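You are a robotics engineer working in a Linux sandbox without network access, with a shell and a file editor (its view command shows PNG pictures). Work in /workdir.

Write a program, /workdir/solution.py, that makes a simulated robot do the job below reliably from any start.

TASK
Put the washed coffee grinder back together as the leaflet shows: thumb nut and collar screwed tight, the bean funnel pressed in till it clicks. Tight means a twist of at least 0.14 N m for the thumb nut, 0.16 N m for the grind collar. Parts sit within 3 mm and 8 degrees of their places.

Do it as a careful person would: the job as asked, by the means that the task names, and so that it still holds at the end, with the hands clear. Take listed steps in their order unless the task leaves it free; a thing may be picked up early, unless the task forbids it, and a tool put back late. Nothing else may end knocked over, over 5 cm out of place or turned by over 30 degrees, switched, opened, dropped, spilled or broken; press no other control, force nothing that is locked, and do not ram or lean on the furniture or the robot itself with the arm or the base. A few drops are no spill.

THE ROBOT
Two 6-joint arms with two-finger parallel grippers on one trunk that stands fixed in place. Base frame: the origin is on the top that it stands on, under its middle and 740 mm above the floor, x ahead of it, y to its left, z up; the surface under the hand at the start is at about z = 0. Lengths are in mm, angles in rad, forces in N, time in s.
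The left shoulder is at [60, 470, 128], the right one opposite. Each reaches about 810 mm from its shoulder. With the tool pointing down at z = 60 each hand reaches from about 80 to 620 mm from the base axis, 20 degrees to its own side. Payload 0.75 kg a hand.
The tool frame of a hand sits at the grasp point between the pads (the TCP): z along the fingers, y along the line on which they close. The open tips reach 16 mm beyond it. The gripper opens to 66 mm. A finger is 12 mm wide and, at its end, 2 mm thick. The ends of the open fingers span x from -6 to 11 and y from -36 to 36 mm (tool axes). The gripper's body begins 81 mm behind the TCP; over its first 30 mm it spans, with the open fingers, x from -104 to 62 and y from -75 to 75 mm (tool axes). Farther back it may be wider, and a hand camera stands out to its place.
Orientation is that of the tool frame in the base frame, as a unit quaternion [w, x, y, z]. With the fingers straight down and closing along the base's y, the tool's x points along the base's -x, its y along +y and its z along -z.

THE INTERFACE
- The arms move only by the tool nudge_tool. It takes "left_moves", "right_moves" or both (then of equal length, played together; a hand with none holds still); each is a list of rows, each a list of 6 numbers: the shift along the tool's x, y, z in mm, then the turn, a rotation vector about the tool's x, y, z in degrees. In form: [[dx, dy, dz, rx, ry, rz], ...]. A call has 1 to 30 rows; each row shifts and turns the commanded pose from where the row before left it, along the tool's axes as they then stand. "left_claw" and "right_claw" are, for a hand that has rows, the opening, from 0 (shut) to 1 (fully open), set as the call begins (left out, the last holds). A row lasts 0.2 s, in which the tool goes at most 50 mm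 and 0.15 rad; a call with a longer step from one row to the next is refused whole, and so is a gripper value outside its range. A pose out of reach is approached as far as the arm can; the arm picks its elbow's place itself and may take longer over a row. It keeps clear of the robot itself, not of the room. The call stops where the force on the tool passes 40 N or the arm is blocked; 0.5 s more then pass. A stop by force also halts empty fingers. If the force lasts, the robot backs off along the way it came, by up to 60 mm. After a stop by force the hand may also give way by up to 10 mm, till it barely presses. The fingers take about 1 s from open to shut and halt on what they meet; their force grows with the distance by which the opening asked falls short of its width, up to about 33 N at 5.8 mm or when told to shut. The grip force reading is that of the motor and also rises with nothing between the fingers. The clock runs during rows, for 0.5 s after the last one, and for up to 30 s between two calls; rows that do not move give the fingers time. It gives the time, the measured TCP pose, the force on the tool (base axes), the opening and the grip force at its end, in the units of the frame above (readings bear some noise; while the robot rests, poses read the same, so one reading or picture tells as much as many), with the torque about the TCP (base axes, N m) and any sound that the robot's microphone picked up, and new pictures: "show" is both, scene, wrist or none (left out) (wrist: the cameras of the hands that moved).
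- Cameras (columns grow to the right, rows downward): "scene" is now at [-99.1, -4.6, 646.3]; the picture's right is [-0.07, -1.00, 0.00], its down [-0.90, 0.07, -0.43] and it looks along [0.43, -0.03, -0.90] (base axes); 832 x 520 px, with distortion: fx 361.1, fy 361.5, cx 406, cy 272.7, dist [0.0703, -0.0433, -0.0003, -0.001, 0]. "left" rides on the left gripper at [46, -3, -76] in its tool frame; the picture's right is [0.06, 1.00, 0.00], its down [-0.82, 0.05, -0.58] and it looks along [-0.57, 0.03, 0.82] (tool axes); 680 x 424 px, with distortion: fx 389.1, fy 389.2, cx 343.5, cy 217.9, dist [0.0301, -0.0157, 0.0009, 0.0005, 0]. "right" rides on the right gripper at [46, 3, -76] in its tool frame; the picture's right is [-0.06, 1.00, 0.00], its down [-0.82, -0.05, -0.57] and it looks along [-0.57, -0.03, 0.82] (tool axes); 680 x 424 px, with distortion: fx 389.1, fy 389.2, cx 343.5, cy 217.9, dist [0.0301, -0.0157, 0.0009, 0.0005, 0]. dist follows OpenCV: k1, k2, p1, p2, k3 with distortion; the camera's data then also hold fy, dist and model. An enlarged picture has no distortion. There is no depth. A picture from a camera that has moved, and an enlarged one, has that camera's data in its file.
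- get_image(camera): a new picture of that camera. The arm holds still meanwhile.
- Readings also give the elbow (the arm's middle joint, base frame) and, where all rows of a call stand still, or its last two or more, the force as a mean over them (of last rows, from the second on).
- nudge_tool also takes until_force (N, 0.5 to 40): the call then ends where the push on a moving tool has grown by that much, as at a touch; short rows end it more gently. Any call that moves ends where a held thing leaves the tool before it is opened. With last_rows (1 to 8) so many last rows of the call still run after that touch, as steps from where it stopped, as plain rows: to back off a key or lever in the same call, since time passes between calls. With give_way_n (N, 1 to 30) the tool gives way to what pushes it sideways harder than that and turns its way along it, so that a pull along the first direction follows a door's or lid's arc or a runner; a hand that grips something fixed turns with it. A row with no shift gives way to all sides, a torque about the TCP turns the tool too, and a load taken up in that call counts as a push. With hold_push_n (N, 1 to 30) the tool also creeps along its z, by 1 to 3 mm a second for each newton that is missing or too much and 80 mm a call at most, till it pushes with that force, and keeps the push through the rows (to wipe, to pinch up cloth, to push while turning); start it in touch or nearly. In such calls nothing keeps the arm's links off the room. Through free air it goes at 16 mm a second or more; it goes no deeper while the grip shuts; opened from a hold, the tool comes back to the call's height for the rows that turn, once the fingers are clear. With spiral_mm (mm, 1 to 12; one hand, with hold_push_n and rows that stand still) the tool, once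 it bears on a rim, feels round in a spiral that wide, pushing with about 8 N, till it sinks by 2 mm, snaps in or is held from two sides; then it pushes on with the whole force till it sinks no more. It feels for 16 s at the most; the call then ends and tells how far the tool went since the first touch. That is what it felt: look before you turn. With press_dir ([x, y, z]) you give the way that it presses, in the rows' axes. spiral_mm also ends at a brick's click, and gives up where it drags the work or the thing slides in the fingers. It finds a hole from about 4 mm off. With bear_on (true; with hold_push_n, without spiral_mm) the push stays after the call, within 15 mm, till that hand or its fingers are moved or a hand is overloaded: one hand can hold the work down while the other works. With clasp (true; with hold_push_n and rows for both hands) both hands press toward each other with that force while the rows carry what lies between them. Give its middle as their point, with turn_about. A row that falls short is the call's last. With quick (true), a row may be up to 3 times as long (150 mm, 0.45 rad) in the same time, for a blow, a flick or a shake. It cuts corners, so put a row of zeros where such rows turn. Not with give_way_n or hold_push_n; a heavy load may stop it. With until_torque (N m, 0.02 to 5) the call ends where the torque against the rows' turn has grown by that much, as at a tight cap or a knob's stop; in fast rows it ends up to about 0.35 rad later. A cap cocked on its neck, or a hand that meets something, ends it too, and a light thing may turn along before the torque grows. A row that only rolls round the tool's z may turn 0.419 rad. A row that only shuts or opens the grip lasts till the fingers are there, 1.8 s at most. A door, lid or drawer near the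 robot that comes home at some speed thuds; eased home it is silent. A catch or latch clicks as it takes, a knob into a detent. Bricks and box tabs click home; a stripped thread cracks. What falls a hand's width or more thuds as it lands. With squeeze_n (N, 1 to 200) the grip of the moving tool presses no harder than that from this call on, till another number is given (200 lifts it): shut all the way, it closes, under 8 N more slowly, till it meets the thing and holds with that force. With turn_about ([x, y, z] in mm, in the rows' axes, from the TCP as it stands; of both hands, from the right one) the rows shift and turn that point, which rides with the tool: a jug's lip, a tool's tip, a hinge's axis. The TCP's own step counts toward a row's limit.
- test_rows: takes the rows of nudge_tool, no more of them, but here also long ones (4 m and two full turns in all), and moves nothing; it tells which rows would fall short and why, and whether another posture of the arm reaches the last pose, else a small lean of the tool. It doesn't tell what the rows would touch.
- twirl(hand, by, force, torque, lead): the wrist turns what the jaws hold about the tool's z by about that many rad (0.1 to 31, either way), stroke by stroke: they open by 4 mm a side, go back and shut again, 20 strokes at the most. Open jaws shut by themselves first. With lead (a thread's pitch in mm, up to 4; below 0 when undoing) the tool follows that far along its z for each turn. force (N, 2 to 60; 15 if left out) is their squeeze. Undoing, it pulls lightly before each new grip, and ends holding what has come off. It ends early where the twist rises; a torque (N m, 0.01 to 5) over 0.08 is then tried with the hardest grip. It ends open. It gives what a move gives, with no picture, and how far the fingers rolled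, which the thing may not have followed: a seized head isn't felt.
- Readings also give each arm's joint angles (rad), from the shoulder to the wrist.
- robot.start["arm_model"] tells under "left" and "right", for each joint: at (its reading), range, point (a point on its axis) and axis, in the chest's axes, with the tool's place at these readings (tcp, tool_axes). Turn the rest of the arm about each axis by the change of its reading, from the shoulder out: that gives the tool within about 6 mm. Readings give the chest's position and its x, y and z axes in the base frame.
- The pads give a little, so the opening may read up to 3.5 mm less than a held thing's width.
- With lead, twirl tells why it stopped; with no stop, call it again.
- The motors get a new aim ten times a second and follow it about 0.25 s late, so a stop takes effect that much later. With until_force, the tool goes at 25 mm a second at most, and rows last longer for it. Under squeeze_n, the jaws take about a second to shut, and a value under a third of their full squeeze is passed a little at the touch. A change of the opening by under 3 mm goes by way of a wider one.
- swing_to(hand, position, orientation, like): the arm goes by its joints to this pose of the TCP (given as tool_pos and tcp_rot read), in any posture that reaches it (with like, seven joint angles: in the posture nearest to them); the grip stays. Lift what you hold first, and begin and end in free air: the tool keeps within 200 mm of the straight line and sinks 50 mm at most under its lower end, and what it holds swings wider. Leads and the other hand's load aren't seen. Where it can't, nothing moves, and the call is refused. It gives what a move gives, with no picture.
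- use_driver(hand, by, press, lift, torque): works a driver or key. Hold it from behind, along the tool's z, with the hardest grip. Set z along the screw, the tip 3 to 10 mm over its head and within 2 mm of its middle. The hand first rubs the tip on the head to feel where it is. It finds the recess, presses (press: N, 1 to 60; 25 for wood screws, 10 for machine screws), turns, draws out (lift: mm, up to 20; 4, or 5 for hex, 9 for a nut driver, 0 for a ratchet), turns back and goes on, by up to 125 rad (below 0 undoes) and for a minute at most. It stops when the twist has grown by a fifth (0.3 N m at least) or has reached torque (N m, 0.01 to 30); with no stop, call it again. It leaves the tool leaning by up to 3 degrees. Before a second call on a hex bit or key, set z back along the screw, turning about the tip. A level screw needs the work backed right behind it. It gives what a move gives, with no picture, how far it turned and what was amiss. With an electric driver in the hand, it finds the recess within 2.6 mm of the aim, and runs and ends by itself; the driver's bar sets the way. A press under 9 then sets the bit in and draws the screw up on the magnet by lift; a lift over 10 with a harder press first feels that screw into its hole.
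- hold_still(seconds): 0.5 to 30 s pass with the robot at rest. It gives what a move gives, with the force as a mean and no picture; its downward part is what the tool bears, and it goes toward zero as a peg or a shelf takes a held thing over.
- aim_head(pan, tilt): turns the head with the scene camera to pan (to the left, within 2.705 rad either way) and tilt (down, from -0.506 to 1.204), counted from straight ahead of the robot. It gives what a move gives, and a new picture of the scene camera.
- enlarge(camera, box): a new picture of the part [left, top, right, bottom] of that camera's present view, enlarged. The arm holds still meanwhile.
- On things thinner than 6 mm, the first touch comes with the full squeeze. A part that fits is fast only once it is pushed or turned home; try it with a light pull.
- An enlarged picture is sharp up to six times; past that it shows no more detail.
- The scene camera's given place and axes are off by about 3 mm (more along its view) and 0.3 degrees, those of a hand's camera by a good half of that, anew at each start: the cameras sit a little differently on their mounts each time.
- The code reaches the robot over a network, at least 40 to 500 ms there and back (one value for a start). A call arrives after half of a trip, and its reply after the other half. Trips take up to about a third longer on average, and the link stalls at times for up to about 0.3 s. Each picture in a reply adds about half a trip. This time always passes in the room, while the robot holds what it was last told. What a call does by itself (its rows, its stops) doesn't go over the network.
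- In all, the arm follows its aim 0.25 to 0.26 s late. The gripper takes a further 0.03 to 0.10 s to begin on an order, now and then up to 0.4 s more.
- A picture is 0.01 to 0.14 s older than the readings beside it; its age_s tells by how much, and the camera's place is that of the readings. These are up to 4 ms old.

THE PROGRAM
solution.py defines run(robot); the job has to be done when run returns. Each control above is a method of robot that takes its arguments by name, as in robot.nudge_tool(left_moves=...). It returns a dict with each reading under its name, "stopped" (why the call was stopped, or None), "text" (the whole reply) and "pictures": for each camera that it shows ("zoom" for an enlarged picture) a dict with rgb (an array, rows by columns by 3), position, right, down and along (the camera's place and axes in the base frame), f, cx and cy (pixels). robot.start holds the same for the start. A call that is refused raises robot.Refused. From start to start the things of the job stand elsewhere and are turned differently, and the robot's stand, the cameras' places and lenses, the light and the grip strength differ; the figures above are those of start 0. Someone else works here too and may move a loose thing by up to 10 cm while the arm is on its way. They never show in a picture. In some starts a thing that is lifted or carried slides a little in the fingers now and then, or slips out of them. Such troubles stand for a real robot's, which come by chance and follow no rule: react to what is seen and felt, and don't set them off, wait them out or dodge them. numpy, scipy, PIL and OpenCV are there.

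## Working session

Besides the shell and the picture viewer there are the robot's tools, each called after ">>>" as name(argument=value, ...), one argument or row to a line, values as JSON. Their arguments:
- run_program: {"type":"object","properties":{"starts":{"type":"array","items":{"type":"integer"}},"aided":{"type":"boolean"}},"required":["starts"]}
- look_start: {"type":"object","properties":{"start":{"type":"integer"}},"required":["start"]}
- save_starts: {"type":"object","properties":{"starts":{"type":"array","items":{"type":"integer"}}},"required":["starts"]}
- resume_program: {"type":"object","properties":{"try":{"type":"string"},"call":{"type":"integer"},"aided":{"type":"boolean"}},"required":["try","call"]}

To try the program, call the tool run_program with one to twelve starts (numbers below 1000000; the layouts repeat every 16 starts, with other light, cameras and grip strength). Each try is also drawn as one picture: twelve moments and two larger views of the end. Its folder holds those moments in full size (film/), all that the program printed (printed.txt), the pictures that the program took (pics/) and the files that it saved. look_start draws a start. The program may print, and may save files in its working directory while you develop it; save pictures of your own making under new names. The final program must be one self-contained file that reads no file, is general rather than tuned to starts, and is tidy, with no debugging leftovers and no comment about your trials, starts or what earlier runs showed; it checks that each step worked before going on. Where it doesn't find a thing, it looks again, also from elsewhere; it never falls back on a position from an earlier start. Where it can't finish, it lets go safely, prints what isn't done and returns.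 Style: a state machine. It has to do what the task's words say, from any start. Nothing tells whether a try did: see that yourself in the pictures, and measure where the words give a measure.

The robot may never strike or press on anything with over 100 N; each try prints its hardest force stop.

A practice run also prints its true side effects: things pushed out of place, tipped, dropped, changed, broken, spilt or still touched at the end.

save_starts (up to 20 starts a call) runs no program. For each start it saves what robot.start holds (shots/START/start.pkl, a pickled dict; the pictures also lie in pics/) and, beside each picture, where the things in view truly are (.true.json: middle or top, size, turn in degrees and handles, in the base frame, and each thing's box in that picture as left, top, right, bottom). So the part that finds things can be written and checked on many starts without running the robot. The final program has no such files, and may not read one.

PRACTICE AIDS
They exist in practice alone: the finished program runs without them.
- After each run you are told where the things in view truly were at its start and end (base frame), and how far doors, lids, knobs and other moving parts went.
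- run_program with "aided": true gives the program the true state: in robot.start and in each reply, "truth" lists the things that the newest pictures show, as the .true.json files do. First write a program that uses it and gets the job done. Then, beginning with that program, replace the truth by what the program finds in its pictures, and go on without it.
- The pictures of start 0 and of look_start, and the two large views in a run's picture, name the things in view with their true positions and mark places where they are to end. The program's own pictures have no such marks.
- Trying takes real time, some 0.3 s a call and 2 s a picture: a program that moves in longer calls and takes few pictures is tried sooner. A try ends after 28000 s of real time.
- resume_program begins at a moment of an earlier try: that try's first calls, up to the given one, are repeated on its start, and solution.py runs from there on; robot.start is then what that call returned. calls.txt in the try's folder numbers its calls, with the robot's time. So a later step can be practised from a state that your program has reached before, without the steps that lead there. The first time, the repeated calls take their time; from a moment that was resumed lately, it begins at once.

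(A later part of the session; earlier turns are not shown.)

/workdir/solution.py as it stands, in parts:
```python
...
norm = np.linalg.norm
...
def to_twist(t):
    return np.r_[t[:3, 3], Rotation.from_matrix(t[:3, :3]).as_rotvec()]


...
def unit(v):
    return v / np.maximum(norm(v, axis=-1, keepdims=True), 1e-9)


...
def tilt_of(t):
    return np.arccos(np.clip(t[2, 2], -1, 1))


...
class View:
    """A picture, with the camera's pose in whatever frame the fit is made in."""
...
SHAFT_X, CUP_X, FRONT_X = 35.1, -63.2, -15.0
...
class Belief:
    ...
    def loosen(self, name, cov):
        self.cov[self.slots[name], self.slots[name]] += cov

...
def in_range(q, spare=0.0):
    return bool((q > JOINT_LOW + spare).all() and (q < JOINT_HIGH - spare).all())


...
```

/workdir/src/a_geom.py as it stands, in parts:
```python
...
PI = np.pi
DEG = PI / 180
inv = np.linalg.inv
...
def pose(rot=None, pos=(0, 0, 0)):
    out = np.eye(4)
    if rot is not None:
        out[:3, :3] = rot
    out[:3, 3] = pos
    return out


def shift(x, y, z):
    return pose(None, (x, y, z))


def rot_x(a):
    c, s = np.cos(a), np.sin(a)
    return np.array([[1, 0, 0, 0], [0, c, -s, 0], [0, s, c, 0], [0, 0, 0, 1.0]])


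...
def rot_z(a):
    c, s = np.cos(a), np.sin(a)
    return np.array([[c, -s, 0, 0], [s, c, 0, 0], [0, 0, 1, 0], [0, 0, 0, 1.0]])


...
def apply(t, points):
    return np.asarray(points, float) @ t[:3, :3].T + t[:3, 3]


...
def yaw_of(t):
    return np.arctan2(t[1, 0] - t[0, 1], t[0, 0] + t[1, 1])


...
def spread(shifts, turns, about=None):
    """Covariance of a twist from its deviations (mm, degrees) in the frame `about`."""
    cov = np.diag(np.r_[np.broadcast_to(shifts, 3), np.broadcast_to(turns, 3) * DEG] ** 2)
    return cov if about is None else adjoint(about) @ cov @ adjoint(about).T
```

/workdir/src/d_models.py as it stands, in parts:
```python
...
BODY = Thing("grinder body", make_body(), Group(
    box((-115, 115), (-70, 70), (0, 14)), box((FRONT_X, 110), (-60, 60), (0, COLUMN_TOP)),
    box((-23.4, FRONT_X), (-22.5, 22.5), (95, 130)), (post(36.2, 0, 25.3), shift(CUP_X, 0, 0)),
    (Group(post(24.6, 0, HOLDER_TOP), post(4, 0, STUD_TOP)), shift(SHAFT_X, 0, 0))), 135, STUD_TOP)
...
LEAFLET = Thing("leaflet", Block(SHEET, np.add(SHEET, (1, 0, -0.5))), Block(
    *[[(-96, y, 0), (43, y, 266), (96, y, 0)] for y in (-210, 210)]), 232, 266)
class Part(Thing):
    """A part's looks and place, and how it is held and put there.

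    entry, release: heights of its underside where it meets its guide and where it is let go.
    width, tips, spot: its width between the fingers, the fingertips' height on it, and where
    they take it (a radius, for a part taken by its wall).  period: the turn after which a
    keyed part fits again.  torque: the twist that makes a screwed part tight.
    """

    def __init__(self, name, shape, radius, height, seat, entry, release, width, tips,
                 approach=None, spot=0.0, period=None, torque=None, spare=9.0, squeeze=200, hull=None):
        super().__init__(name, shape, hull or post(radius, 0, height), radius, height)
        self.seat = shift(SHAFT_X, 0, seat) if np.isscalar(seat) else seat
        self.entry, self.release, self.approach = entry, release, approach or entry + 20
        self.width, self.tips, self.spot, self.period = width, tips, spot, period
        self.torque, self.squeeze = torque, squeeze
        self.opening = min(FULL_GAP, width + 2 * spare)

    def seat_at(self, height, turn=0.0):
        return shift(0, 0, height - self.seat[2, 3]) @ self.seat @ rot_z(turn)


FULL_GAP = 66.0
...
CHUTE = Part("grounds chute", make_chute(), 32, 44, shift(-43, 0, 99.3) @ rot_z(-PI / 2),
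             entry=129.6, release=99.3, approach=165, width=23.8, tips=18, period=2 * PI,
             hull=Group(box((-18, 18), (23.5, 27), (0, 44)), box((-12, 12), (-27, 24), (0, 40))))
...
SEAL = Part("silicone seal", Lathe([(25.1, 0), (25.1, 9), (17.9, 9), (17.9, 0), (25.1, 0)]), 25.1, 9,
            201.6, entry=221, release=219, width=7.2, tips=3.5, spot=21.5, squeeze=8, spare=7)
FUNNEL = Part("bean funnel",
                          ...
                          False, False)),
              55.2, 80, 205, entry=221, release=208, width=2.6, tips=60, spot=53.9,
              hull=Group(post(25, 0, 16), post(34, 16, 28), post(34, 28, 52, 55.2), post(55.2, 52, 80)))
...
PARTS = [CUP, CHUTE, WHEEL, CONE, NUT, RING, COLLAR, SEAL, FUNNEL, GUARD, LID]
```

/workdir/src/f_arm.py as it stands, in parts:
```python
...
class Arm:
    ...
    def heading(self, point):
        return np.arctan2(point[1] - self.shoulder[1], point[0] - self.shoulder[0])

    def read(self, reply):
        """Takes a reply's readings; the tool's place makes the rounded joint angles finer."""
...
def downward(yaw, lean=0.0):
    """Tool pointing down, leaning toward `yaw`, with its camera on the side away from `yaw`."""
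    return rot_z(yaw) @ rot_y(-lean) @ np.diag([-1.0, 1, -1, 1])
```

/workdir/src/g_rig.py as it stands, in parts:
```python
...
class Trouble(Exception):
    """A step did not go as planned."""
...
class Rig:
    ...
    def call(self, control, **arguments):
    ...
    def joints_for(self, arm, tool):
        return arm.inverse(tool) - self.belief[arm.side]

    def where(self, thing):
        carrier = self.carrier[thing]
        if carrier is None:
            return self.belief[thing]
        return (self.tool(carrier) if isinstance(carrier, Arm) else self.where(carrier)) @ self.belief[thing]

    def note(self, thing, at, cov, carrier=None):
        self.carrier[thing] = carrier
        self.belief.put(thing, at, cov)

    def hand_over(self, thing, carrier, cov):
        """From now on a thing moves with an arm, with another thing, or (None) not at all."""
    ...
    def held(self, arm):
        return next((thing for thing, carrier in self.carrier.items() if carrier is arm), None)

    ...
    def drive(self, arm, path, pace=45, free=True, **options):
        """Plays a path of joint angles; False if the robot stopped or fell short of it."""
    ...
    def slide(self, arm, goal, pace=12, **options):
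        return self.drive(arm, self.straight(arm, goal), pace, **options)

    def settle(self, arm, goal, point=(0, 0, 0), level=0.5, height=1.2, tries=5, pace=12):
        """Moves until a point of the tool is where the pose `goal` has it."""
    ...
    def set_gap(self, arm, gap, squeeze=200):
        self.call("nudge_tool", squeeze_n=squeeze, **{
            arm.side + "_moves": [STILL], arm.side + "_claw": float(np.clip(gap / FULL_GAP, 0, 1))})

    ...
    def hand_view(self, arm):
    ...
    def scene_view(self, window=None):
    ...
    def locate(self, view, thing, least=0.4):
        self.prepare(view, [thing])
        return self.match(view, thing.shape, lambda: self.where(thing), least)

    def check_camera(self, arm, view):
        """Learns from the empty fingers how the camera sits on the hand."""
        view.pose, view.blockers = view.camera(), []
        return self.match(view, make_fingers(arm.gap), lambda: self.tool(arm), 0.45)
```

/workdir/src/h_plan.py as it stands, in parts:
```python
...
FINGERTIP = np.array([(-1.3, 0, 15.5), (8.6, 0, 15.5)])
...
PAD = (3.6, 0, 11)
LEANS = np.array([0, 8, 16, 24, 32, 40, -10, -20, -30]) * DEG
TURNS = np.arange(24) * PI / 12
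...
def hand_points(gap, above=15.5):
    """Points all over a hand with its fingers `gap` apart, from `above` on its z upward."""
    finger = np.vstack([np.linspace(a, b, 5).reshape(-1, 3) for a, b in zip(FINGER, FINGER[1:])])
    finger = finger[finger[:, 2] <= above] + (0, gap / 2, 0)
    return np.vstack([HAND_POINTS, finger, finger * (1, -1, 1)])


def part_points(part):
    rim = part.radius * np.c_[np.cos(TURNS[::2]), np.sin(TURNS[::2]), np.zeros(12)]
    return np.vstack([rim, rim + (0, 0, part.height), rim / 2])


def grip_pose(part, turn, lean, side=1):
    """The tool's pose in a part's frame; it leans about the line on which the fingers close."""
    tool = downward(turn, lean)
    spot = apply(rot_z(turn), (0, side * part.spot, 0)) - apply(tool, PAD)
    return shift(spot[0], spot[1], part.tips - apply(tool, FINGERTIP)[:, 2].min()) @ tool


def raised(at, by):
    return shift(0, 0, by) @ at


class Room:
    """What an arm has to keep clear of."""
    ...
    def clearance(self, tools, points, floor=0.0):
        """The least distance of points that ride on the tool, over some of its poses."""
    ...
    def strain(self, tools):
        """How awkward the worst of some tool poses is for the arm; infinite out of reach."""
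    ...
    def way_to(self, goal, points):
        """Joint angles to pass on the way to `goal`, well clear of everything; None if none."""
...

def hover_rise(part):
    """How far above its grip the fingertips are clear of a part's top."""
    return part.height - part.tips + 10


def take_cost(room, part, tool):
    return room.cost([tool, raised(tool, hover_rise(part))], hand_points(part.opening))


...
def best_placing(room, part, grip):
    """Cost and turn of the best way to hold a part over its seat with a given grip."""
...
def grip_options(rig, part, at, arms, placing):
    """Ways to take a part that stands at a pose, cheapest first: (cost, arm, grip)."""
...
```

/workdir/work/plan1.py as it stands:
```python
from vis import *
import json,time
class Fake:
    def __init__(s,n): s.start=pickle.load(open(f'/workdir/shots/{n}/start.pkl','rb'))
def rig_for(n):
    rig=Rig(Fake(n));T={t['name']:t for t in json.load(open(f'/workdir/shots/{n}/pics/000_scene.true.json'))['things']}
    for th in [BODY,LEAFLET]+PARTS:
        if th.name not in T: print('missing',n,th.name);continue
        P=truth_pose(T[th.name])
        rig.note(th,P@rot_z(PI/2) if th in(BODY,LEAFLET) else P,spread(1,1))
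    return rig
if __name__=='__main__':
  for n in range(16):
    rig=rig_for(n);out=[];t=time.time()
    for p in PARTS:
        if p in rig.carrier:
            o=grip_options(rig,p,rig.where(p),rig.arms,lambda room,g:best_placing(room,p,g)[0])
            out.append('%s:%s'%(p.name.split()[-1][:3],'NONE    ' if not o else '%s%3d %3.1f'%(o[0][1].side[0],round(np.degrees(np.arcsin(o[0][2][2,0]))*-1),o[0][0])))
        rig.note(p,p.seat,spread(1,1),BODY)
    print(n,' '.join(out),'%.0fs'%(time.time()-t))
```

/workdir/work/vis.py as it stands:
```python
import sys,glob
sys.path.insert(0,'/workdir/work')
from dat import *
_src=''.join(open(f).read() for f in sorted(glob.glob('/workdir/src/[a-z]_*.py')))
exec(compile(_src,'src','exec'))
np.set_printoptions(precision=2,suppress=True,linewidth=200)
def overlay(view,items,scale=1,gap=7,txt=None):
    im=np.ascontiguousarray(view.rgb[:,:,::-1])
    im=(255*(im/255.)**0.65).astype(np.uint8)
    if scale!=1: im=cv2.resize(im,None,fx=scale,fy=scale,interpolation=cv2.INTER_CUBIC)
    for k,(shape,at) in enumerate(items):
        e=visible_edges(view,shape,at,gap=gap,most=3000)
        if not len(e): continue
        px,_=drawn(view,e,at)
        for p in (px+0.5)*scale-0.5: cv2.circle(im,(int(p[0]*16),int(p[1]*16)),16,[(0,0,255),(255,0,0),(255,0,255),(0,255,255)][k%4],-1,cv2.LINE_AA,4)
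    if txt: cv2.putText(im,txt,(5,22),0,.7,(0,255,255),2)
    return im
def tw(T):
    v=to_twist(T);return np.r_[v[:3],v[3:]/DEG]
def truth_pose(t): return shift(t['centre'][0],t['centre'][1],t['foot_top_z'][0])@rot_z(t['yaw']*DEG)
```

```bash
cd /workdir; cat >> src/h_plan.py <<'E'
def direct_options(rig, part, at):
    return grip_options(rig, part, at, rig.arms, lambda room, grip: best_placing(room, part, grip)[0])


def free_spots(rig, part):
    """Places on the table with room for a part and the fingers around it."""
    room = Room(rig, rig.arms[0], [part])
    points = part_points(part) + (0, 0, 1)
    spots = [shift(x, y, 0) for x in range(110, 480, 40) for y in range(-280, 281, 40)]
    return [spot for spot in spots if room.clearance([spot], points, floor=-60) > 32]


def best_setting(room, part, grip, spot):
    """Costs and poses of a part set down on a spot with a given grip, cheapest first."""
    facing = room.arm.heading(spot[:3, 3]) - np.arctan2(-grip[0, 1], grip[1, 1])
    poses = [spot @ rot_z(facing + turn) for turn in np.arange(-3, 4) * PI / 6]
    return sorted(((take_cost(room, part, at @ grip), at) for at in poses), key=lambda o: o[0])


def relay_option(rig, part):
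    """Cost, arm, grip and resting pose for first moving a part to a handier place."""
    takes = {}
    for cost, arm, grip in grip_options(rig, part, rig.where(part), rig.arms, lambda room, grip: 0):
        takes.setdefault((arm, round(grip[2, 0], 2), (inv(grip)[1, 3] > 1)), (cost, arm, grip))
    rooms = {arm: Room(rig, arm, [part]) for arm in rig.arms}
    turn = PI / 2 if part is CHUTE else 0
    _, placer, placed = min(((best_placing(rooms[arm], part, grip)[0] + 2.5 * lean ** 2, arm, grip)
                             for arm in rig.arms for lean in LEANS
                             for grip in (grip_pose(part, turn, lean), grip_pose(part, -turn, lean))),
                            key=lambda o: o[0])
    spots = [(best_setting(rooms[placer], part, placed, spot)[0][0], spot) for spot in free_spots(rig, part)]
    legs = []
    for second, spot in (s for s in spots if s[0] < 3):
        near = [take for take in takes.values() if rooms[take[1]].strain(
            [spot @ rot_z(take[1].heading(spot[:3, 3]) - np.arctan2(-take[2][0, 1], take[2][1, 1]))
             @ take[2]]) < np.inf]
        for cost, arm, grip in near[:2]:
            legs += [(cost + more + second, cost + more, arm, grip, at)
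                     for more, at in best_setting(rooms[arm], part, grip, spot)[:7 if part is CHUTE else 1]
                     if more < np.inf]
    best = None
    for _, first, arm, grip, at in sorted(legs, key=lambda o: o[0])[:60 if part is CHUTE else 6]:
        then = direct_options(rig, part, at)
        if then and (best is None or then[0][0] + first / 2 < best[0]):
            best = then[0][0] + first / 2, arm, grip, at
    return best


E
cat > work/plan2.py <<'E'
from plan1 import *
lean=lambda g: round(-np.degrees(np.arcsin(g[2,0])))
for n in range(16):
    rig=rig_for(n)
    for p in PARTS:
        if p in rig.carrier:
            o=direct_options(rig,p,rig.where(p))
            if not o or o[0][0]>1.5:
                t=time.time();r=relay_option(rig,p)
                print(n,p.name,rig.where(p)[:2,3],'direct',o and round(o[0][0],1),'relay',r and (round(r[0],1),r[1].side,lean(r[2]),r[3][:2,3]),r and [(round(x[0],1),x[1].side,lean(x[2])) for x in direct_options(rig,p,r[3])[:1]],'%.1fs'%(time.time()-t))
        rig.note(p,p.seat,spread(1,1),BODY)
E
cd work; python plan2.py | sed 's/np.float64//g; s/array//g'
```

```text
0 ring burr [529. -30.] direct 2.1 relay ((1.4), 'right', 32, ([110., 120.])) [((0.4), 'right', 16)] 1.8s
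0 finger guard [ 167. -240.] direct 2.5 relay ((2.2), 'right', 0, ([110.,  80.])) [((2.2), 'right', 32)] 1.0s
1 grounds chute [526.  22.] direct [] relay None None 0.1s
1 finger guard [ 508. -133.] direct [] relay ((1.9), 'right', 8, ([ 230., -160.])) [((1.8), 'left', 32)] 0.9s
1 funnel lid [ 490. -345.] direct 1.7 relay ((0.8), 'right', 0, ([ 230., -160.])) [((0.8), 'left', 32)] 0.9s
2 finger guard [ 241. -254.] direct [] relay ((0.8), 'right', 0, ([ 110., -160.])) [((0.8), 'left', 24)] 1.1s
2 funnel lid [ 471. -316.] direct [] relay ((0.4), 'right', 0, ([190., -80.])) [((0.4), 'left', 16)] 1.1s
3 ring burr [403.  85.] direct 3.9 relay ((1.9), 'right', 40, ([110., 200.])) [((0.0), 'left', 0)] 2.2s
3 finger guard [ 203. -315.] direct 2.5 relay ((1.0), 'right', 16, ([470.,   0.])) [((0.8), 'left', 24)] 1.2s
missing 4 leaflet
4 finger guard [ 248. -295.] direct [] relay ((2.5), 'right', 0, ([ 230., -160.])) [((2.5), 'left', 32)] 0.8s
4 funnel lid [ 366. -338.] direct [] relay ((0.9), 'right', 0, ([ 230., -160.])) [((0.9), 'left', 32)] 0.8s
5 finger guard [ 167. -294.] direct [] relay ((0.8), 'right', 0, ([ 110., -160.])) [((0.8), 'left', 24)] 1.0s
5 funnel lid [ 413. -288.] direct 1.6 relay ((0.4), 'right', 0, ([ 110., -160.])) [((0.4), 'left', 24)] 1.3s
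missing 6 leaflet
6 cone burr [474. 263.] direct 1.6 relay ((0.2), 'left', 0, ([150., 120.])) [((0.2), 'right', 16)] 2.6s
6 thumb nut [175. 252.] direct [] relay ((0.3), 'left', 0, ([110., 120.])) [((0.3), 'right', 16)] 1.3s
6 ring burr [454. 333.] direct 1.6 relay ((0.3), 'left', 0, ([150.,  80.])) [((0.3), 'right', 16)] 2.1s
6 grind collar [425.  74.] direct [] relay ((0.9), 'left', 0, ([110., 160.])) [((0.5), 'right', 24)] 1.3s
6 silicone seal [328. 206.] direct 1.6 relay ((0.2), 'left', 0, ([110., 120.])) [((0.2), 'right', 16)] 2.2s
6 finger guard [ 570. -214.] direct 3.4 relay ((2.7), 'right', -20, ([190.,   0.])) [((2.1), 'right', 32)] 1.2s
missing 7 leaflet
7 grounds chute [473. 176.] direct [] relay ((0.1), 'left', 0, ([110., -80.])) [((0.1), 'right', 8)] 1.7s
7 sweeper wheel [494. 303.] direct 1.6 relay ((0.2), 'left', 0, ([190., -40.])) [((0.2), 'right', 16)] 2.8s
7 cone burr [365. 178.] direct 1.8 relay ((0.2), 'left', 0, ([150., -40.])) [((0.2), 'right', 16)] 2.7s
7 thumb nut [395. 237.] direct [] relay ((0.3), 'left', 0, ([110., -80.])) [((0.3), 'right', 16)] 1.4s
7 silicone seal [269. 332.] direct 1.6 relay ((0.2), 'left', 0, ([110., 120.])) [((0.2), 'right', 16)] 2.2s
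7 finger guard [ 200. -274.] direct 2.3 relay ((1.9), 'right', 8, ([230.,  80.])) [((1.9), 'right', 32)] 1.1s
8 grounds chute [417.  69.] direct 2.4 relay ((0.6), 'left', -20, ([110.,  80.])) [((0.1), 'right', 8)] 1.5s
8 sweeper wheel [460. 210.] direct 1.6 relay ((0.2), 'left', 0, ([110., 120.])) [((0.2), 'right', 16)] 2.3s
8 ring burr [234. 220.] direct 1.7 relay ((0.3), 'left', 0, ([150.,  80.])) [((0.3), 'right', 16)] 2.1s
8 silicone seal [373. 353.] direct 1.6 relay ((0.2), 'left', 0, ([110., 120.])) [((0.2), 'right', 16)] 2.2s
8 finger guard [ 207. -270.] direct 2.2 relay ((1.9), 'right', 8, ([230.,  80.])) [((1.9), 'right', 32)] 1.1s
9 bean funnel [489. -75.] direct 1.5 relay ((0.1), 'right', 0, ([190., -80.])) [((0.1), 'left', 8)] 2.5s
9 finger guard [ 326. -193.] direct [] relay ((0.8), 'right', 0, ([ 110., -160.])) [((0.8), 'left', 24)] 1.2s
9 funnel lid [ 467. -346.] direct [] relay ((0.4), 'right', 0, ([190., -80.])) [((0.4), 'left', 16)] 1.2s
10 finger guard [ 140. -208.] direct 2.1 relay ((1.8), 'right', 0, ([ 230., -160.])) [((1.8), 'left', 32)] 0.9s
10 funnel lid [ 379. -254.] direct 1.7 relay ((0.8), 'right', 0, ([ 230., -160.])) [((0.8), 'left', 32)] 1.0s
12 grounds chute [360. 102.] direct [] relay ((0.3), 'left', 16, ([ 110., -120.])) [((0.1), 'right', 8)] 1.6s
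12 grind collar [424. 304.] direct 2.5 relay ((0.1), 'left', 0, ([190.,  80.])) [((0.1), 'right', 8)] 1.6s
13 grounds chute [577. -21.] direct [] relay None None 0.1s
13 cone burr [491.  79.] direct 1.7 relay ((0.3), 'left', 8, ([110., 120.])) [((0.2), 'right', 16)] 2.7s
13 thumb nut [503. 276.] direct [] relay ((0.4), 'left', 16, ([190., -40.])) [((0.3), 'right', 16)] 1.4s
13 ring burr [377.  69.] direct 2.1 relay ((0.6), 'left', -10, ([110., 120.])) [((0.2), 'right', 16)] 2.1s
13 grind collar [262. 305.] direct [] relay ((0.5), 'left', 0, ([110., 160.])) [((0.5), 'right', 24)] 1.2s
13 finger guard [ 320. -220.] direct 2.2 relay ((1.9), 'right', 8, ([230.,  80.])) [((1.9), 'right', 32)] 1.1s
missing 14 leaflet
14 sweeper wheel [442. 168.] direct 2.0 relay ((0.7), 'left', -10, ([150.,   0.])) [((0.3), 'left', 16)] 2.8s
14 bean funnel [ 535. -135.] direct 1.7 relay ((0.8), 'right', 8, ([150.,  80.])) [((0.8), 'left', 24)] 1.6s
14 finger guard [ 255. -227.] direct [] relay ((2.5), 'right', 0, ([ 230., -160.])) [((2.5), 'left', 32)] 0.8s
14 funnel lid [ 483. -315.] direct [] relay ((0.9), 'right', 0, ([ 230., -160.])) [((0.9), 'left', 32)] 0.8s
15 finger guard [ 250. -319.] direct 2.2 relay ((1.9), 'right', 16, ([110., 120.])) [((1.8), 'right', 32)] 1.2s
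```

```bash
cd /workdir; python - <<'E'
s=open('src/h_plan.py').read()
i=s.index('def grip_pose(');j=s.index('def raised(')
s=s[:i]+'''class Grip:
    """The tool's pose in a part's frame; it leans about the line on which the fingers close."""

    def __init__(self, part, hold, turn, lean):
        self.width, self.tips, side = hold[:3]
        self.lean, self.kind = lean, (hold, lean)
        self.opening = min(FULL_GAP, self.width + 2 * part.spare)
        self.rise = part.height - self.tips + 10
        tool = downward(turn, lean)
        spot = apply(rot_z(turn), (0, side, 0)) - apply(tool, PAD)
        self.pose = shift(spot[0], spot[1], self.tips - apply(tool, FINGERTIP)[:, 2].min()) @ tool
        self.cost = 2.5 * lean ** 2 + 0.5 * (lean < 0)


def all_grips(part):
    return [Grip(part, hold, turn, lean) for hold in part.holds for lean in LEANS
            for turn in (hold[3:] or TURNS)]


'''+s[j:]
i=s.index('def hover_rise(')
s=s[:i]+'''def take_cost(room, grip, at):
    return room.cost([at @ grip.pose, raised(at @ grip.pose, grip.rise)], hand_points(grip.opening))


def take_options(rig, part, at):
    """Ways to take a part that stands at a pose, cheapest first: (cost, arm, grip)."""
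    rooms, grips = [Room(rig, arm, [part]) for arm in rig.arms], all_grips(part)
    options = [(take_cost(room, grip, at) + grip.cost, room.arm, grip) for room in rooms for grip in grips]
    return cheapest(options)


def cheapest(options):
    return sorted((option for option in options if option[0] < np.inf), key=lambda option: option[0])


def seat_options(room, part, grip_pose, width):
    """Ways to hold a part over its seat, cheapest first: (cost, the part's turn)."""
    body, options = room.rig.where(BODY), []
    points = hand_points(min(FULL_GAP, width + 8), above=-20)
    for turn in np.arange(0, 2 * PI - 0.01, part.period) if part.period else TURNS:
        seats = [part.seat_at(z, turn) for z in (part.release, part.approach)]
        if part.torque:
            seats += [part.seat_at(part.entry, turn - back) for back in (STROKE / 2, STROKE)]
        options.append((room.cost([body @ seat @ grip_pose for seat in seats], points, wanted=15), turn))
    return cheapest(options)


def rest_options(room, grip, spot):
    """Ways to hold a part on a spot of the table, cheapest first: (cost, the part's pose)."""
    facing = room.arm.heading(spot[:3, 3]) - np.arctan2(-grip.pose[0, 1], grip.pose[1, 1])
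    poses = [spot @ rot_z(facing + turn) for turn in np.arange(-3, 4) * PI / 6]
    return cheapest((take_cost(room, grip, at), at) for at in poses)


class Planner:
    """Chooses how one part gets to its seat: at once, or by way of a handier spot."""

    def __init__(self, rig, part):
        self.rig, self.part = rig, part
        self.rooms = {arm: Room(rig, arm, [part]) for arm in rig.arms}
        self.seatings = {}

    def seat_cost(self, arm, grip):
        key = arm, grip.kind, self.part.period and round(yaw_of(grip.pose @ rot_x(PI)) % self.part.period, 2)
        if key not in self.seatings:
            options = seat_options(self.rooms[arm], self.part, grip.pose, grip.width)
            self.seatings[key] = options[0][0] if options else np.inf
        return self.seatings[key]

    def direct(self, at):
        return cheapest((cost + self.seat_cost(arm, grip), arm, grip, None)
                        for cost, arm, grip in take_options(self.rig, self.part, at))

    def free_spots(self):
        room, points = self.rooms[self.rig.arms[0]], part_points(self.part)
        spots = [shift(x, y, 0) for x in range(110, 480, 40) for y in range(-280, 281, 40)]
        return [spot for spot in spots if room.clearance([spot], points, floor=-60) > 32]

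    def relays(self, at):
        takes = {}
        for take in take_options(self.rig, self.part, at):
            takes.setdefault((take[1], take[2].kind), take)
        _, placer, last = cheapest((self.seat_cost(arm, grip) + grip.cost, arm, grip)
                                   for arm in self.rig.arms for grip in all_grips(self.part))[0]
        legs, keyed = [], self.part.period == 2 * PI
        for spot in self.free_spots():
            for second, _ in rest_options(self.rooms[placer], last, spot)[:1]:
                firsts = ([(cost + more, arm, grip, rest)
                           for more, rest in rest_options(self.rooms[arm], grip, spot)[:7 if keyed else 1]]
                          for cost, arm, grip in takes.values())
                legs += [(leg[0] + second, leg) for leg in next(filter(None, firsts), [])]
        return cheapest((then[0] + first / 2, arm, grip, rest)
                        for _, (first, arm, grip, rest) in cheapest(legs)[:40 if keyed else 6]
                        for then in self.direct(rest)[:1])

    def options(self, relay_cost):
        """All the ways, cheapest first: (cost, arm, grip, resting pose or None)."""
        at = self.rig.where(self.part)
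        options = self.direct(at)
        if not options or options[0][0] > relay_cost:
            options += [(cost + relay_cost, *rest) for cost, *rest in self.relays(at)]
        return cheapest(options)


'''
s=s.replace("LEANS = np.array([0, 8, 16, 24, 32, 40, -10, -20, -30]) * DEG","LEANS = np.array([0, 8, 16, 24, 32, 40, 48, -10, -20, -30, -40]) * DEG\nSTROKE = 1.5")
open('src/h_plan.py','w').write(s)
s=open('src/d_models.py').read()
s=s.replace("entry, release, width, tips,\n                 approach=None, spot=0.0, period","entry, release, holds,\n                 approach=None, period")
s=s.replace("        self.width, self.tips, self.spot, self.period = width, tips, spot, period\n","        self.holds, self.period, self.spare = holds, period, spare\n")
s=s.replace("        self.opening = min(FULL_GAP, width + 2 * spare)\n","")
import re
s=s.replace("width=23.8, tips=18, period","holds=[(23.8, 18, 0, PI / 2, -PI / 2), (54, 8, 0, 0, PI)], period")
s=s.replace("width=7.2, tips=3.5, spot=21.5","holds=[(7.2, 3.5, 21.5), (7.2, 3.5, -21.5)]")
s=s.replace("width=2.6, tips=60, spot=53.9","holds=[(2.6, 60, 53.9), (2.6, 60, -53.9)]")
s=re.sub(r"width=([\d.]+),\s+tips=([\d.]+)",r"holds=[(\1, \2, 0)]",s)
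s=s.replace('''    width, tips, spot: its width between the fingers, the fingertips' height on it, and where
    they take it (a radius, for a part taken by its wall).  period: the turn after which a
    keyed part fits again.  torque: the twist that makes a screwed part tight.
''','''    holds: its width between the fingers, the fingertips' height on it, how far off its axis
    they take it, and then the turns that the hand is limited to, if any.  period: the turn
    after which a keyed part fits again.  torque: the twist that makes a screwed part tight.
''')
open('src/d_models.py','w').write(s)
E
cat > work/plan2.py <<'E'
from plan1 import *
for n in map(int,sys.argv[1:]):
    rig=rig_for(n);out=[];t=time.time()
    for p in PARTS:
        if p in rig.carrier:
            P=Planner(rig,p);o=P.options(1.2)
            f=lambda o:'%s%d/%.1f'%(o[1].side[0],round(o[2].lean/DEG),o[0])
            out.append(p.name.split()[-1][:3]+':'+('NONE' if not o else f(o[0])+('' if o[0][3] is None else '>'+f(P.direct(o[0][3])[0]))))
        rig.note(p,p.seat,spread(1,1),BODY)
    print(n,' '.join(out),'%.0fs'%(time.time()-t))
E
cd work; python plan2.py 0 1 2 3 4 5 6 7 > o1 & cd /workdir/work; python plan2.py 8 9 10 11 12 13 14 15 > o2; wait; cat o1 o2
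```

```text
0 cup:l16/0.6 chu:l0/0.7 whe:r16/0.2 bur:l24/0.5 nut:l24/1.2 bur:r32/2.1 col:l24/1.2 sea:l24/0.7 fun:r24/0.6 gua:r32/2.5 lid:r32/1.1 5s
1 cup:r16/0.6 chu:NONE whe:l8/0.2 bur:l16/0.4 nut:l8/0.3 bur:l8/0.3 col:l24/1.1 sea:l16/0.3 fun:l32/1.0 gua:r8/3.1>l32/1.8 lid:r40/1.7 5s
2 cup:r24/0.6 chu:l0/1.4 whe:l0/0.0 bur:l0/0.0 nut:l0/0.0 bur:l0/0.1 col:l8/0.1 sea:l8/0.0 fun:l24/0.4 gua:r0/2.0>l24/0.8 lid:r0/1.6>l16/0.4 7s
3 cup:r16/0.6 chu:l0/0.5 whe:l0/0.0 bur:l0/0.0 nut:l0/0.0 bur:r48/3.0>l0/0.0 col:l0/0.0 sea:l0/0.0 fun:r24/0.6 gua:r16/2.2>l24/0.8 lid:l24/0.4 5s
missing 4 leaflet
4 cup:r16/0.6 chu:l0/0.7 whe:l16/0.3 bur:l16/0.6 nut:l24/0.9 bur:l24/0.8 col:l24/0.7 sea:l24/0.8 fun:l32/0.8 gua:r0/3.7>l32/2.5 lid:r0/2.1>l32/0.9 5s
5 cup:r16/0.6 chu:l8/1.3 whe:l8/0.1 bur:l8/0.5 nut:l-20/1.3 bur:l8/0.1 col:l8/0.1 sea:l8/0.1 fun:r32/0.9 gua:r0/2.0>l24/0.8 lid:r40/1.6 8s
missing 6 leaflet
6 cup:r16/0.6 chu:r24/1.0 whe:r16/0.3 bur:l0/1.4>r16/0.2 nut:l0/1.5>r16/0.3 bur:l0/1.5>r16/0.3 col:l0/2.0>r16/0.4 sea:l0/1.4>r16/0.2 fun:r24/0.5 gua:r32/3.4 lid:r32/1.1 14s
missing 7 leaflet
7 cup:r24/0.6 chu:l0/1.4>r8/0.1 whe:l0/1.4>r16/0.2 bur:l0/1.4>r16/0.2 nut:l0/1.5>r16/0.3 bur:r32/1.4 col:r16/0.4 sea:l0/1.4>r16/0.2 fun:r24/0.5 gua:r32/2.3 lid:r32/1.1 17s
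8 cup:r24/1.0 chu:l-20/1.8>r8/0.1 whe:l0/1.4>r16/0.2 bur:r16/0.2 nut:r16/0.3 bur:l0/1.5>r16/0.3 col:r24/0.6 sea:l0/1.4>r16/0.2 fun:r24/0.5 gua:r32/2.2 lid:r32/1.1 12s
9 cup:l24/0.6 chu:l8/0.2 whe:l0/0.0 bur:l0/0.2 nut:l0/0.2 bur:l0/0.1 col:l8/0.1 sea:l0/0.1 fun:r0/1.3>l8/0.1 gua:r0/2.0>l24/0.8 lid:r0/1.6>l16/0.4 9s
10 cup:r24/0.6 chu:l8/0.3 whe:l8/0.2 bur:l8/0.2 nut:l8/0.3 bur:l16/0.2 col:l16/0.3 sea:l16/0.2 fun:r32/1.3 gua:l32/2.1 lid:r40/1.7 8s
11 cup:r16/0.6 chu:l24/1.4 whe:l24/0.5 bur:l24/1.1 nut:r16/0.3 bur:l24/0.9 col:r32/1.0 sea:l32/1.1 fun:r8/0.1 gua:r24/1.1 lid:r16/0.3 4s
12 cup:l24/0.5 chu:l8/1.4>r8/0.1 whe:r8/0.1 bur:l0/1.3>r8/0.1 nut:l0/1.3>r8/0.1 bur:l32/1.2 col:l0/1.3>r8/0.1 sea:l32/1.2 fun:r16/0.2 gua:r24/1.1 lid:r24/0.5 12s
13 cup:r24/0.6 chu:NONE whe:r16/0.2 bur:l8/1.5>r16/0.2 nut:l16/1.6>r16/0.3 bur:l-10/1.8>r16/0.2 col:l0/1.6>r16/0.4 sea:r32/1.0 fun:r24/0.5 gua:r32/2.2 lid:r32/1.1 12s
missing 14 leaflet
14 cup:l24/0.5 chu:l0/0.3 whe:l-10/1.9>l16/0.3 bur:l16/0.4 nut:l24/0.9 bur:l16/0.5 col:l24/0.6 sea:l24/0.8 fun:r40/1.7 gua:r0/3.7>l32/2.5 lid:r0/2.1>l32/0.9 10s
15 cup:l24/0.6 chu:l8/0.2 whe:l16/0.3 bur:l16/0.3 nut:r16/0.3 bur:l32/1.2 col:r24/1.0 sea:l16/0.3 fun:r16/0.4 gua:r32/2.2 lid:r24/0.9 6s
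```

```bash
cd /workdir; cat > src/j_job.py <<'E'
# ---------------------------------------------------------------- the job

def standing(sideways, turn=0.0):
    """Covariance of the pose of something that stands flat."""
    return spread([sideways, sideways, 0.1], np.array([0.05, 0.05, turn + 0.01]))


class Job:
    """The state machine: every state is a method that returns the next one."""

    def __init__(self, robot):
        self.rig = Rig(robot)
        self.todo = list(PARTS)
        self.arm = self.grip = self.rest = None
        self.turn = 0.0

    @property
    def part(self):
        return self.todo[0]

    def run(self):
        state = self.survey
        while state:
            state = state()

    # Ways through the room.

    def within_reach(self, arm, tool):
        """The pose drawn toward the shoulder as far as the arm needs it to be."""
        inward = unit((arm.shoulder - tool[:3, 3]) * (1, 1, 0))
        for step in range(0, 200, 10):
            pulled = shift(*(inward * step)) @ tool
            if in_range(self.rig.joints_for(arm, pulled)):
                return pulled
        raise Trouble("a pose is out of reach")

    def travel(self, arm, tool):
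        rig, load = self.rig, self.rig.held(arm)
        points = hand_points(arm.gap)
        if load:
            points = np.vstack([points, apply(rig.belief[load], part_points(load))])
        way = Room(rig, arm).way_to(rig.joints_for(arm, tool), points)
        if way is None:
            raise Trouble("there is no clear way")
        if not rig.drive(arm, way):
            raise Trouble("the arm was stopped on its way")

    def park(self, arm):
        tool = shift(*arm.shoulder[:2], 0) @ shift(200, -50 * arm.sign, 300) @ downward(-0.2 * arm.sign)
        if norm(self.rig.tool(arm)[:3, 3] - tool[:3, 3]) > 40:
            self.travel(arm, tool)

    def use(self, arm):
        for other in self.rig.arms:
            if other is not arm:
                self.park(other)
        self.arm = arm

    # States.

    def calibrate(self):
        """Each hand looks at its fingers and at the grinder, to learn where it truly is."""
        rig = self.rig
        for arm in rig.arms:
            self.use(arm)
            shaft = apply(rig.where(BODY), (SHAFT_X, 0, 260))
            for swing, back in ((0.0, 130), (0.7 * arm.sign, 100)):
                facing = arm.heading(shaft) - swing
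                self.travel(arm, self.within_reach(arm, shift(*shaft) @ rot_z(facing) @ shift(-back, 0, 0)
                                                   @ downward(0)))
                view = rig.hand_view(arm)
                rig.check_camera(arm, view)
                if not rig.locate(view, BODY).good:
                    raise Trouble("the grinder is not where it was seen")
                rig.set_gap(arm, 36)
        return self.choose

    def choose(self):
        if not self.todo:
            return self.finish
        options = Planner(self.rig, self.part).options(1.2)
        if not options:
            raise Trouble("no hand can take the " + self.part.name)
        _, arm, self.grip, self.rest = options[0]
        self.use(arm)
        return self.approach

    def grasp_pose(self, rise=0.0):
        return raised(self.rig.where(self.part) @ self.grip.pose, rise)

    def approach(self):
        rig, arm, part, grip = self.rig, self.arm, self.part, self.grip
        rig.set_gap(arm, grip.opening)
        self.travel(arm, self.within_reach(arm, self.grasp_pose(105 - grip.tips)))
        view = rig.hand_view(arm)
        rig.check_camera(arm, view)
        if not rig.locate(view, part).good:
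            raise Trouble("the " + part.name + " is not where it was seen")
        return self.take

    def take(self):
        rig, arm, part, grip = self.rig, self.arm, self.part, self.grip
        self.travel(arm, self.grasp_pose(grip.rise))
        if not rig.locate(rig.hand_view(arm), part).good:
            raise Trouble("the " + part.name + " is not where it was seen")
        spot = inv(grip.pose)[:3, 3]
        rig.settle(arm, self.grasp_pose(grip.rise - 3), PAD, level=1.2, height=3)
        rig.settle(arm, self.grasp_pose(), PAD, level=1.2, height=0.9)
        rig.set_gap(arm, 0, part.squeeze)
        if not -4.5 < arm.gap - grip.width < 2.5:
            raise Trouble("the fingers did not close on the " + part.name)
        rig.hand_over(part, arm, spread([1, 0.7, 0.7], [1, 1.5, 2 if part.period else 0.01], grip.pose))
        rig.belief.values[part] = shift(0, spot[1] - rig.belief[part][1, 3], 0) @ rig.belief[part]
        rig.slide(arm, self.within_reach(arm, raised(rig.tool(arm), 30)), pace=15)
        if not rig.locate(rig.hand_view(arm), part).good:
            raise Trouble("the " + part.name + " is not in the hand")
        return self.carry if self.rest is None else self.set_down

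    def set_down(self):
        rig, arm, part = self.rig, self.arm, self.part
        self.travel(arm, self.within_reach(arm, raised(self.rest @ inv(rig.belief[part]), 30)))
        self.look_in_hand()
        rig.settle(arm, raised(self.rest @ inv(rig.belief[part]), 5), level=3, height=2)
        rig.slide(arm, raised(self.rest @ inv(rig.belief[part]), -1.5), pace=4, free=False)
        rig.set_gap(arm, self.grip.opening)
        at = rig.where(part)
        rig.note(part, shift(at[0, 3], at[1, 3], 0) @ rot_z(yaw_of(at)), standing(2, 3 if part.period else 0))
        rig.slide(arm, self.within_reach(arm, raised(rig.tool(arm), self.grip.rise + 15)))
        if not rig.locate(rig.hand_view(arm), part).good:
            raise Trouble("the " + part.name + " does not stand where it was put")
        return self.choose

    def look_in_hand(self):
        rig, arm, part = self.rig, self.arm, self.part
        rig.belief.loosen(part, spread(0.3, [0.4, 0.4, 0.4 if part.period else 0]))
        view = rig.hand_view(arm)
        if not rig.locate(view, part).good:
            raise Trouble("the " + part.name + " is not in the hand")
        return view

    def seat_pose(self, height, more_turn=0.0):
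        """The tool's pose that has the held part over its seat at a height."""
        rig, part = self.rig, self.part
        return rig.where(BODY) @ part.seat_at(height, self.turn + more_turn) @ inv(rig.belief[part])

    def offset(self):
        """Where the part is from its seat: x, y, and its height in the grinder's frame."""
        at = inv(self.rig.where(BODY)) @ self.rig.where(self.part)
        return at[:3, 3] - self.part.seat[:3, 3] * (1, 1, 0)

    def carry(self):
        rig, arm, part = self.rig, self.arm, self.part
        options = seat_options(Room(rig, arm, [part]), part, inv(rig.belief[part]), self.grip.width)
        if not options:
            raise Trouble("the " + part.name + " cannot be put in as it is held")
        self.turn = options[0][1]
        self.travel(arm, self.seat_pose(part.approach))
        return self.align

    def sight(self):
        view = self.look_in_hand()
        if not self.rig.locate(view, BODY, 0.3).good:
            raise Trouble("the grinder is not where it was seen")

    def align(self):
        rig, arm, part = self.rig, self.arm, self.part
        self.sight()
        foot = rig.belief[part][:3, 3]
        rig.settle(arm, self.seat_pose(max(part.entry + 5, part.approach - 15)), foot, level=1, height=2)
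        rig.settle(arm, self.seat_pose(part.entry + 5), foot, level=1, height=2, pace=6)
        self.sight()
        rig.settle(arm, self.seat_pose(part.entry + 2.5), rig.belief[part][:3, 3], level=0.45, tries=8)
        return self.insert

    def insert(self):
        rig, arm, part = self.rig, self.arm, self.part
        height = self.offset()[2]
        while height > part.release + 1:
            goal = max(part.release - 0.5, height - 6)
            rig.slide(arm, self.seat_pose(goal), pace=3, free=False)
            if self.offset()[2] > goal + 2:
                rig.slide(arm, self.seat_pose(goal - 3), pace=3, free=False)
            if self.offset()[2] > goal + 2:
                return self.blocked
            height = self.offset()[2]
        return self.screw if part.torque else self.let_go

    def let_go(self):
        rig, arm, part = self.rig, self.arm, self.part
        rig.set_gap(arm, self.grip.width + 7)
        top = inv(rig.where(BODY)) @ rig.where(part)
        rig.note(part, part.seat @ rot_z(self.turn), spread([0.6, 0.6, 3], [2, 2, 3 if part.period else 0]), BODY)
        rig.slide(arm, self.within_reach(arm, raised(rig.tool(arm), self.grip.rise + 5)), pace=8)
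        return self.check

    def check(self):
        rig, arm, part = self.rig, self.arm, self.part
        view = rig.hand_view(arm)
        rig.locate(view, BODY, 0.3)
        rig.locate(view, part, 0.3)
        self.todo.pop(0)
        return self.choose

    def finish(self):
        for arm in self.rig.arms:
            self.park(arm)


def run(robot):
    Job(robot).run()
E
cat > work/dev.py <<'E'


# ================= DEV HARNESS =================
import pickle, traceback, functools
np.set_printoptions(precision=2,suppress=True,linewidth=200)
def tw(T):
    v=to_twist(T);return np.r_[v[:3],v[3:]/DEG]
def truth_pose(t):
    return shift(t['centre'][0],t['centre'][1],t['foot_top_z'][0])@rot_z((t['yaw']+90*(t['name'] in('leaflet','grinder body')))*DEG)
class Spy:
    def __init__(s,robot):
        s.robot=robot;s.start=robot.start;s.Refused=robot.Refused;s.log=[];s.truth={};s.n=0;s.t=0;s.keep('start',{},s.start)
    def keep(s,name,k,r):
        s.seen=[t['name'] for t in r.get('truth',[])]
        for t in r.get('truth',[]): s.truth[t['name']]=t
        s.t=r.get('time',s.t)
        e={a:b for a,b in r.items() if a not in('pictures','text')}
        e['pictures']={c:{a:(b if a!='rgb' else int(np.asarray(b).sum())) for a,b in p.items()} for c,p in r.get('pictures',{}).items()}
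        s.log.append((name,k,e))
        odd={a:b for a,b in r.items() if not a.startswith(('left_','right_','chest','head')) and a not in('pictures','text','time','truth','arm_model') and (a!='stopped' or b)}
        if odd: print('   #%d %s !!'%(s.n,name),odd)
    def __getattr__(s,name):
        def f(**k):
            s.n+=1
            try: r=getattr(s.robot,name)(**k)
            except s.Refused as e: s.log.append((name,k,str(e)));print('   #%d REFUSED'%s.n,e);raise
            s.keep(name,k,r);return r
        return f
SPY=None
def say(*a): print('#%d %.0fs'%(SPY.n,SPY.t),*a)
_match=Rig.match
def match(s,view,shape,place,least,*a,**k):
    before=inv(view.camera())@place()
    fit=_match(s,view,shape,place,least,*a,**k)
    name=next((t.name for t in s.carrier if t.shape is shape),'fingers')
    say('   fit',name,'OK' if fit.good else 'BAD','%.2f n%d s%.0f'%(fit.support,fit.count,fit.surprise),tw(inv(before)@inv(view.pose)@fit.pose))
    if 'ON_FIT' in globals(): ON_FIT(s,view,shape,fit,name,before)
    return fit
Rig.match=match
def traced(cls,name,after):
    f=getattr(cls,name)
    @functools.wraps(f)
    def g(s,*a,**k):
        r=f(s,*a,**k);after(s,r,*a,**k);return r
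    setattr(cls,name,g)
traced(Rig,'set_gap',lambda s,r,arm,gap,*a,**k:say('   gap',round(gap,1),'->',arm.gap,s.reply[arm.side+'_gripper_force']))
JOB=None
def after_slide(s,r,arm,goal,pace=12,**k):
    j=JOB
    if k.get('free',True): return
    say('   push',j.offset() if s.held(arm) else '','miss',s.tool(arm)[:3,3]-goal[:3,3],'F',s.reply[arm.side+'_ft_force'],'gap',arm.gap)
traced(Rig,'slide',after_slide)
def tell(j,part):
    t=SPY.truth.get(part.name);b=SPY.truth.get('grinder body')
    if t and b and part.name in SPY.seen: say('   TRUTH',part.name,np.array(t['centre'][:2])-b['centre'][:2]-part.seat[:2,3],t['foot_top_z'],'yaw',t['yaw'],'tilt',t['tilt'])
def survey_truth(j):
    rig=j.rig
    rig.scene_view()
    def take():
        for th in [BODY,LEAFLET]+PARTS:
            if th.name not in SPY.truth: continue
            P=truth_pose(SPY.truth[th.name])
            if th in PARTS and P[2,3]>8:
                rig.note(th,inv(rig.where(BODY))@P,spread(.6,[1,1,.1]),BODY)
                if th in j.todo: j.todo.remove(th)
            else: rig.note(th,P,standing(2,2 if th in(BODY,LEAFLET) or th.period else 0))
    take()
    for arm in rig.arms: j.park(arm)
    rig.call('aim_head',pan=0.,tilt=.97);rig.head=View(rig.reply['pictures']['scene']).pose
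    take()
    j.todo=[p for p in j.todo if p in rig.carrier and p.name.split()[-1] not in SKIP and p.name not in SKIP]
    return j.calibrate
SKIP=[]
def job_run(j):
    state=j.survey
    while state:
        if state.__name__=='approach': say('=====',j.part.name,j.arm.side,'lean',round(j.grip.lean/DEG),'rest',None if j.rest is None else j.rest[:2,3])
        else: say('--',state.__name__)
        part=j.todo[0] if j.todo else None
        name=state.__name__
        state=state()
        if name=='calibrate':
            for a in j.rig.arms: say(a.side,'dq',j.rig.belief[a.side]*1e3,'cam',tw(j.rig.belief[a.side,'camera']))
        if name=='align': say('   aligned',j.offset())
        if name=='check': say('   seated',j.rig.belief[part][:3,3]-part.seat[:3,3]*(1,1,0),'tilt %.1f'%(tilt_of(j.rig.belief[part])/DEG));tell(j,part)
def run(robot):
    global SPY,JOB
    SPY=Spy(robot);JOB=Job(SPY)
    try: job_run(JOB)
    except Exception: print(traceback.format_exc()[-1500:])
    if not hasattr(robot,'replay'): pickle.dump(SPY.log,open('log.pkl','wb'))
E
cat > work/x3.py <<'E'
Job.survey=survey_truth
def blocked(j):
    say('BLOCKED',j.offset());j.sight();tell(j,j.part);say('now',j.offset())
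    return j.screw if j.part.torque else j.let_go
Job.blocked=blocked
def screw(j):
    rig,arm,part=j.rig,j.arm,j.part
    j.sight();tell(j,part);say('before twirl',j.offset())
    for k in range(8):
        r=rig.call('twirl',hand=arm.side,by=3.,force=20,torque=part.torque*1.3,lead=1.5)
        say(r['text'][-400:].replace('\n',' | '))
        view=rig.hand_view(arm);tell(j,part);say(j.offset(),arm.joints,arm.gap)
        if 'twist' in r['text']: break
    arm.aim,arm.slid=arm.joints,arm.joints+arm.sag
    return j.let_go
Job.screw=screw
E
cat > build.sh <<'E'
#!/bin/bash
cd /workdir; cat src/[a-z]_*.py > solution.py
for f in "$@"; do cat work/$f.py >> solution.py; done
python -m py_compile solution.py
E
chmod +x build.sh; ./build.sh dev x3
```

```text
(no output)
```

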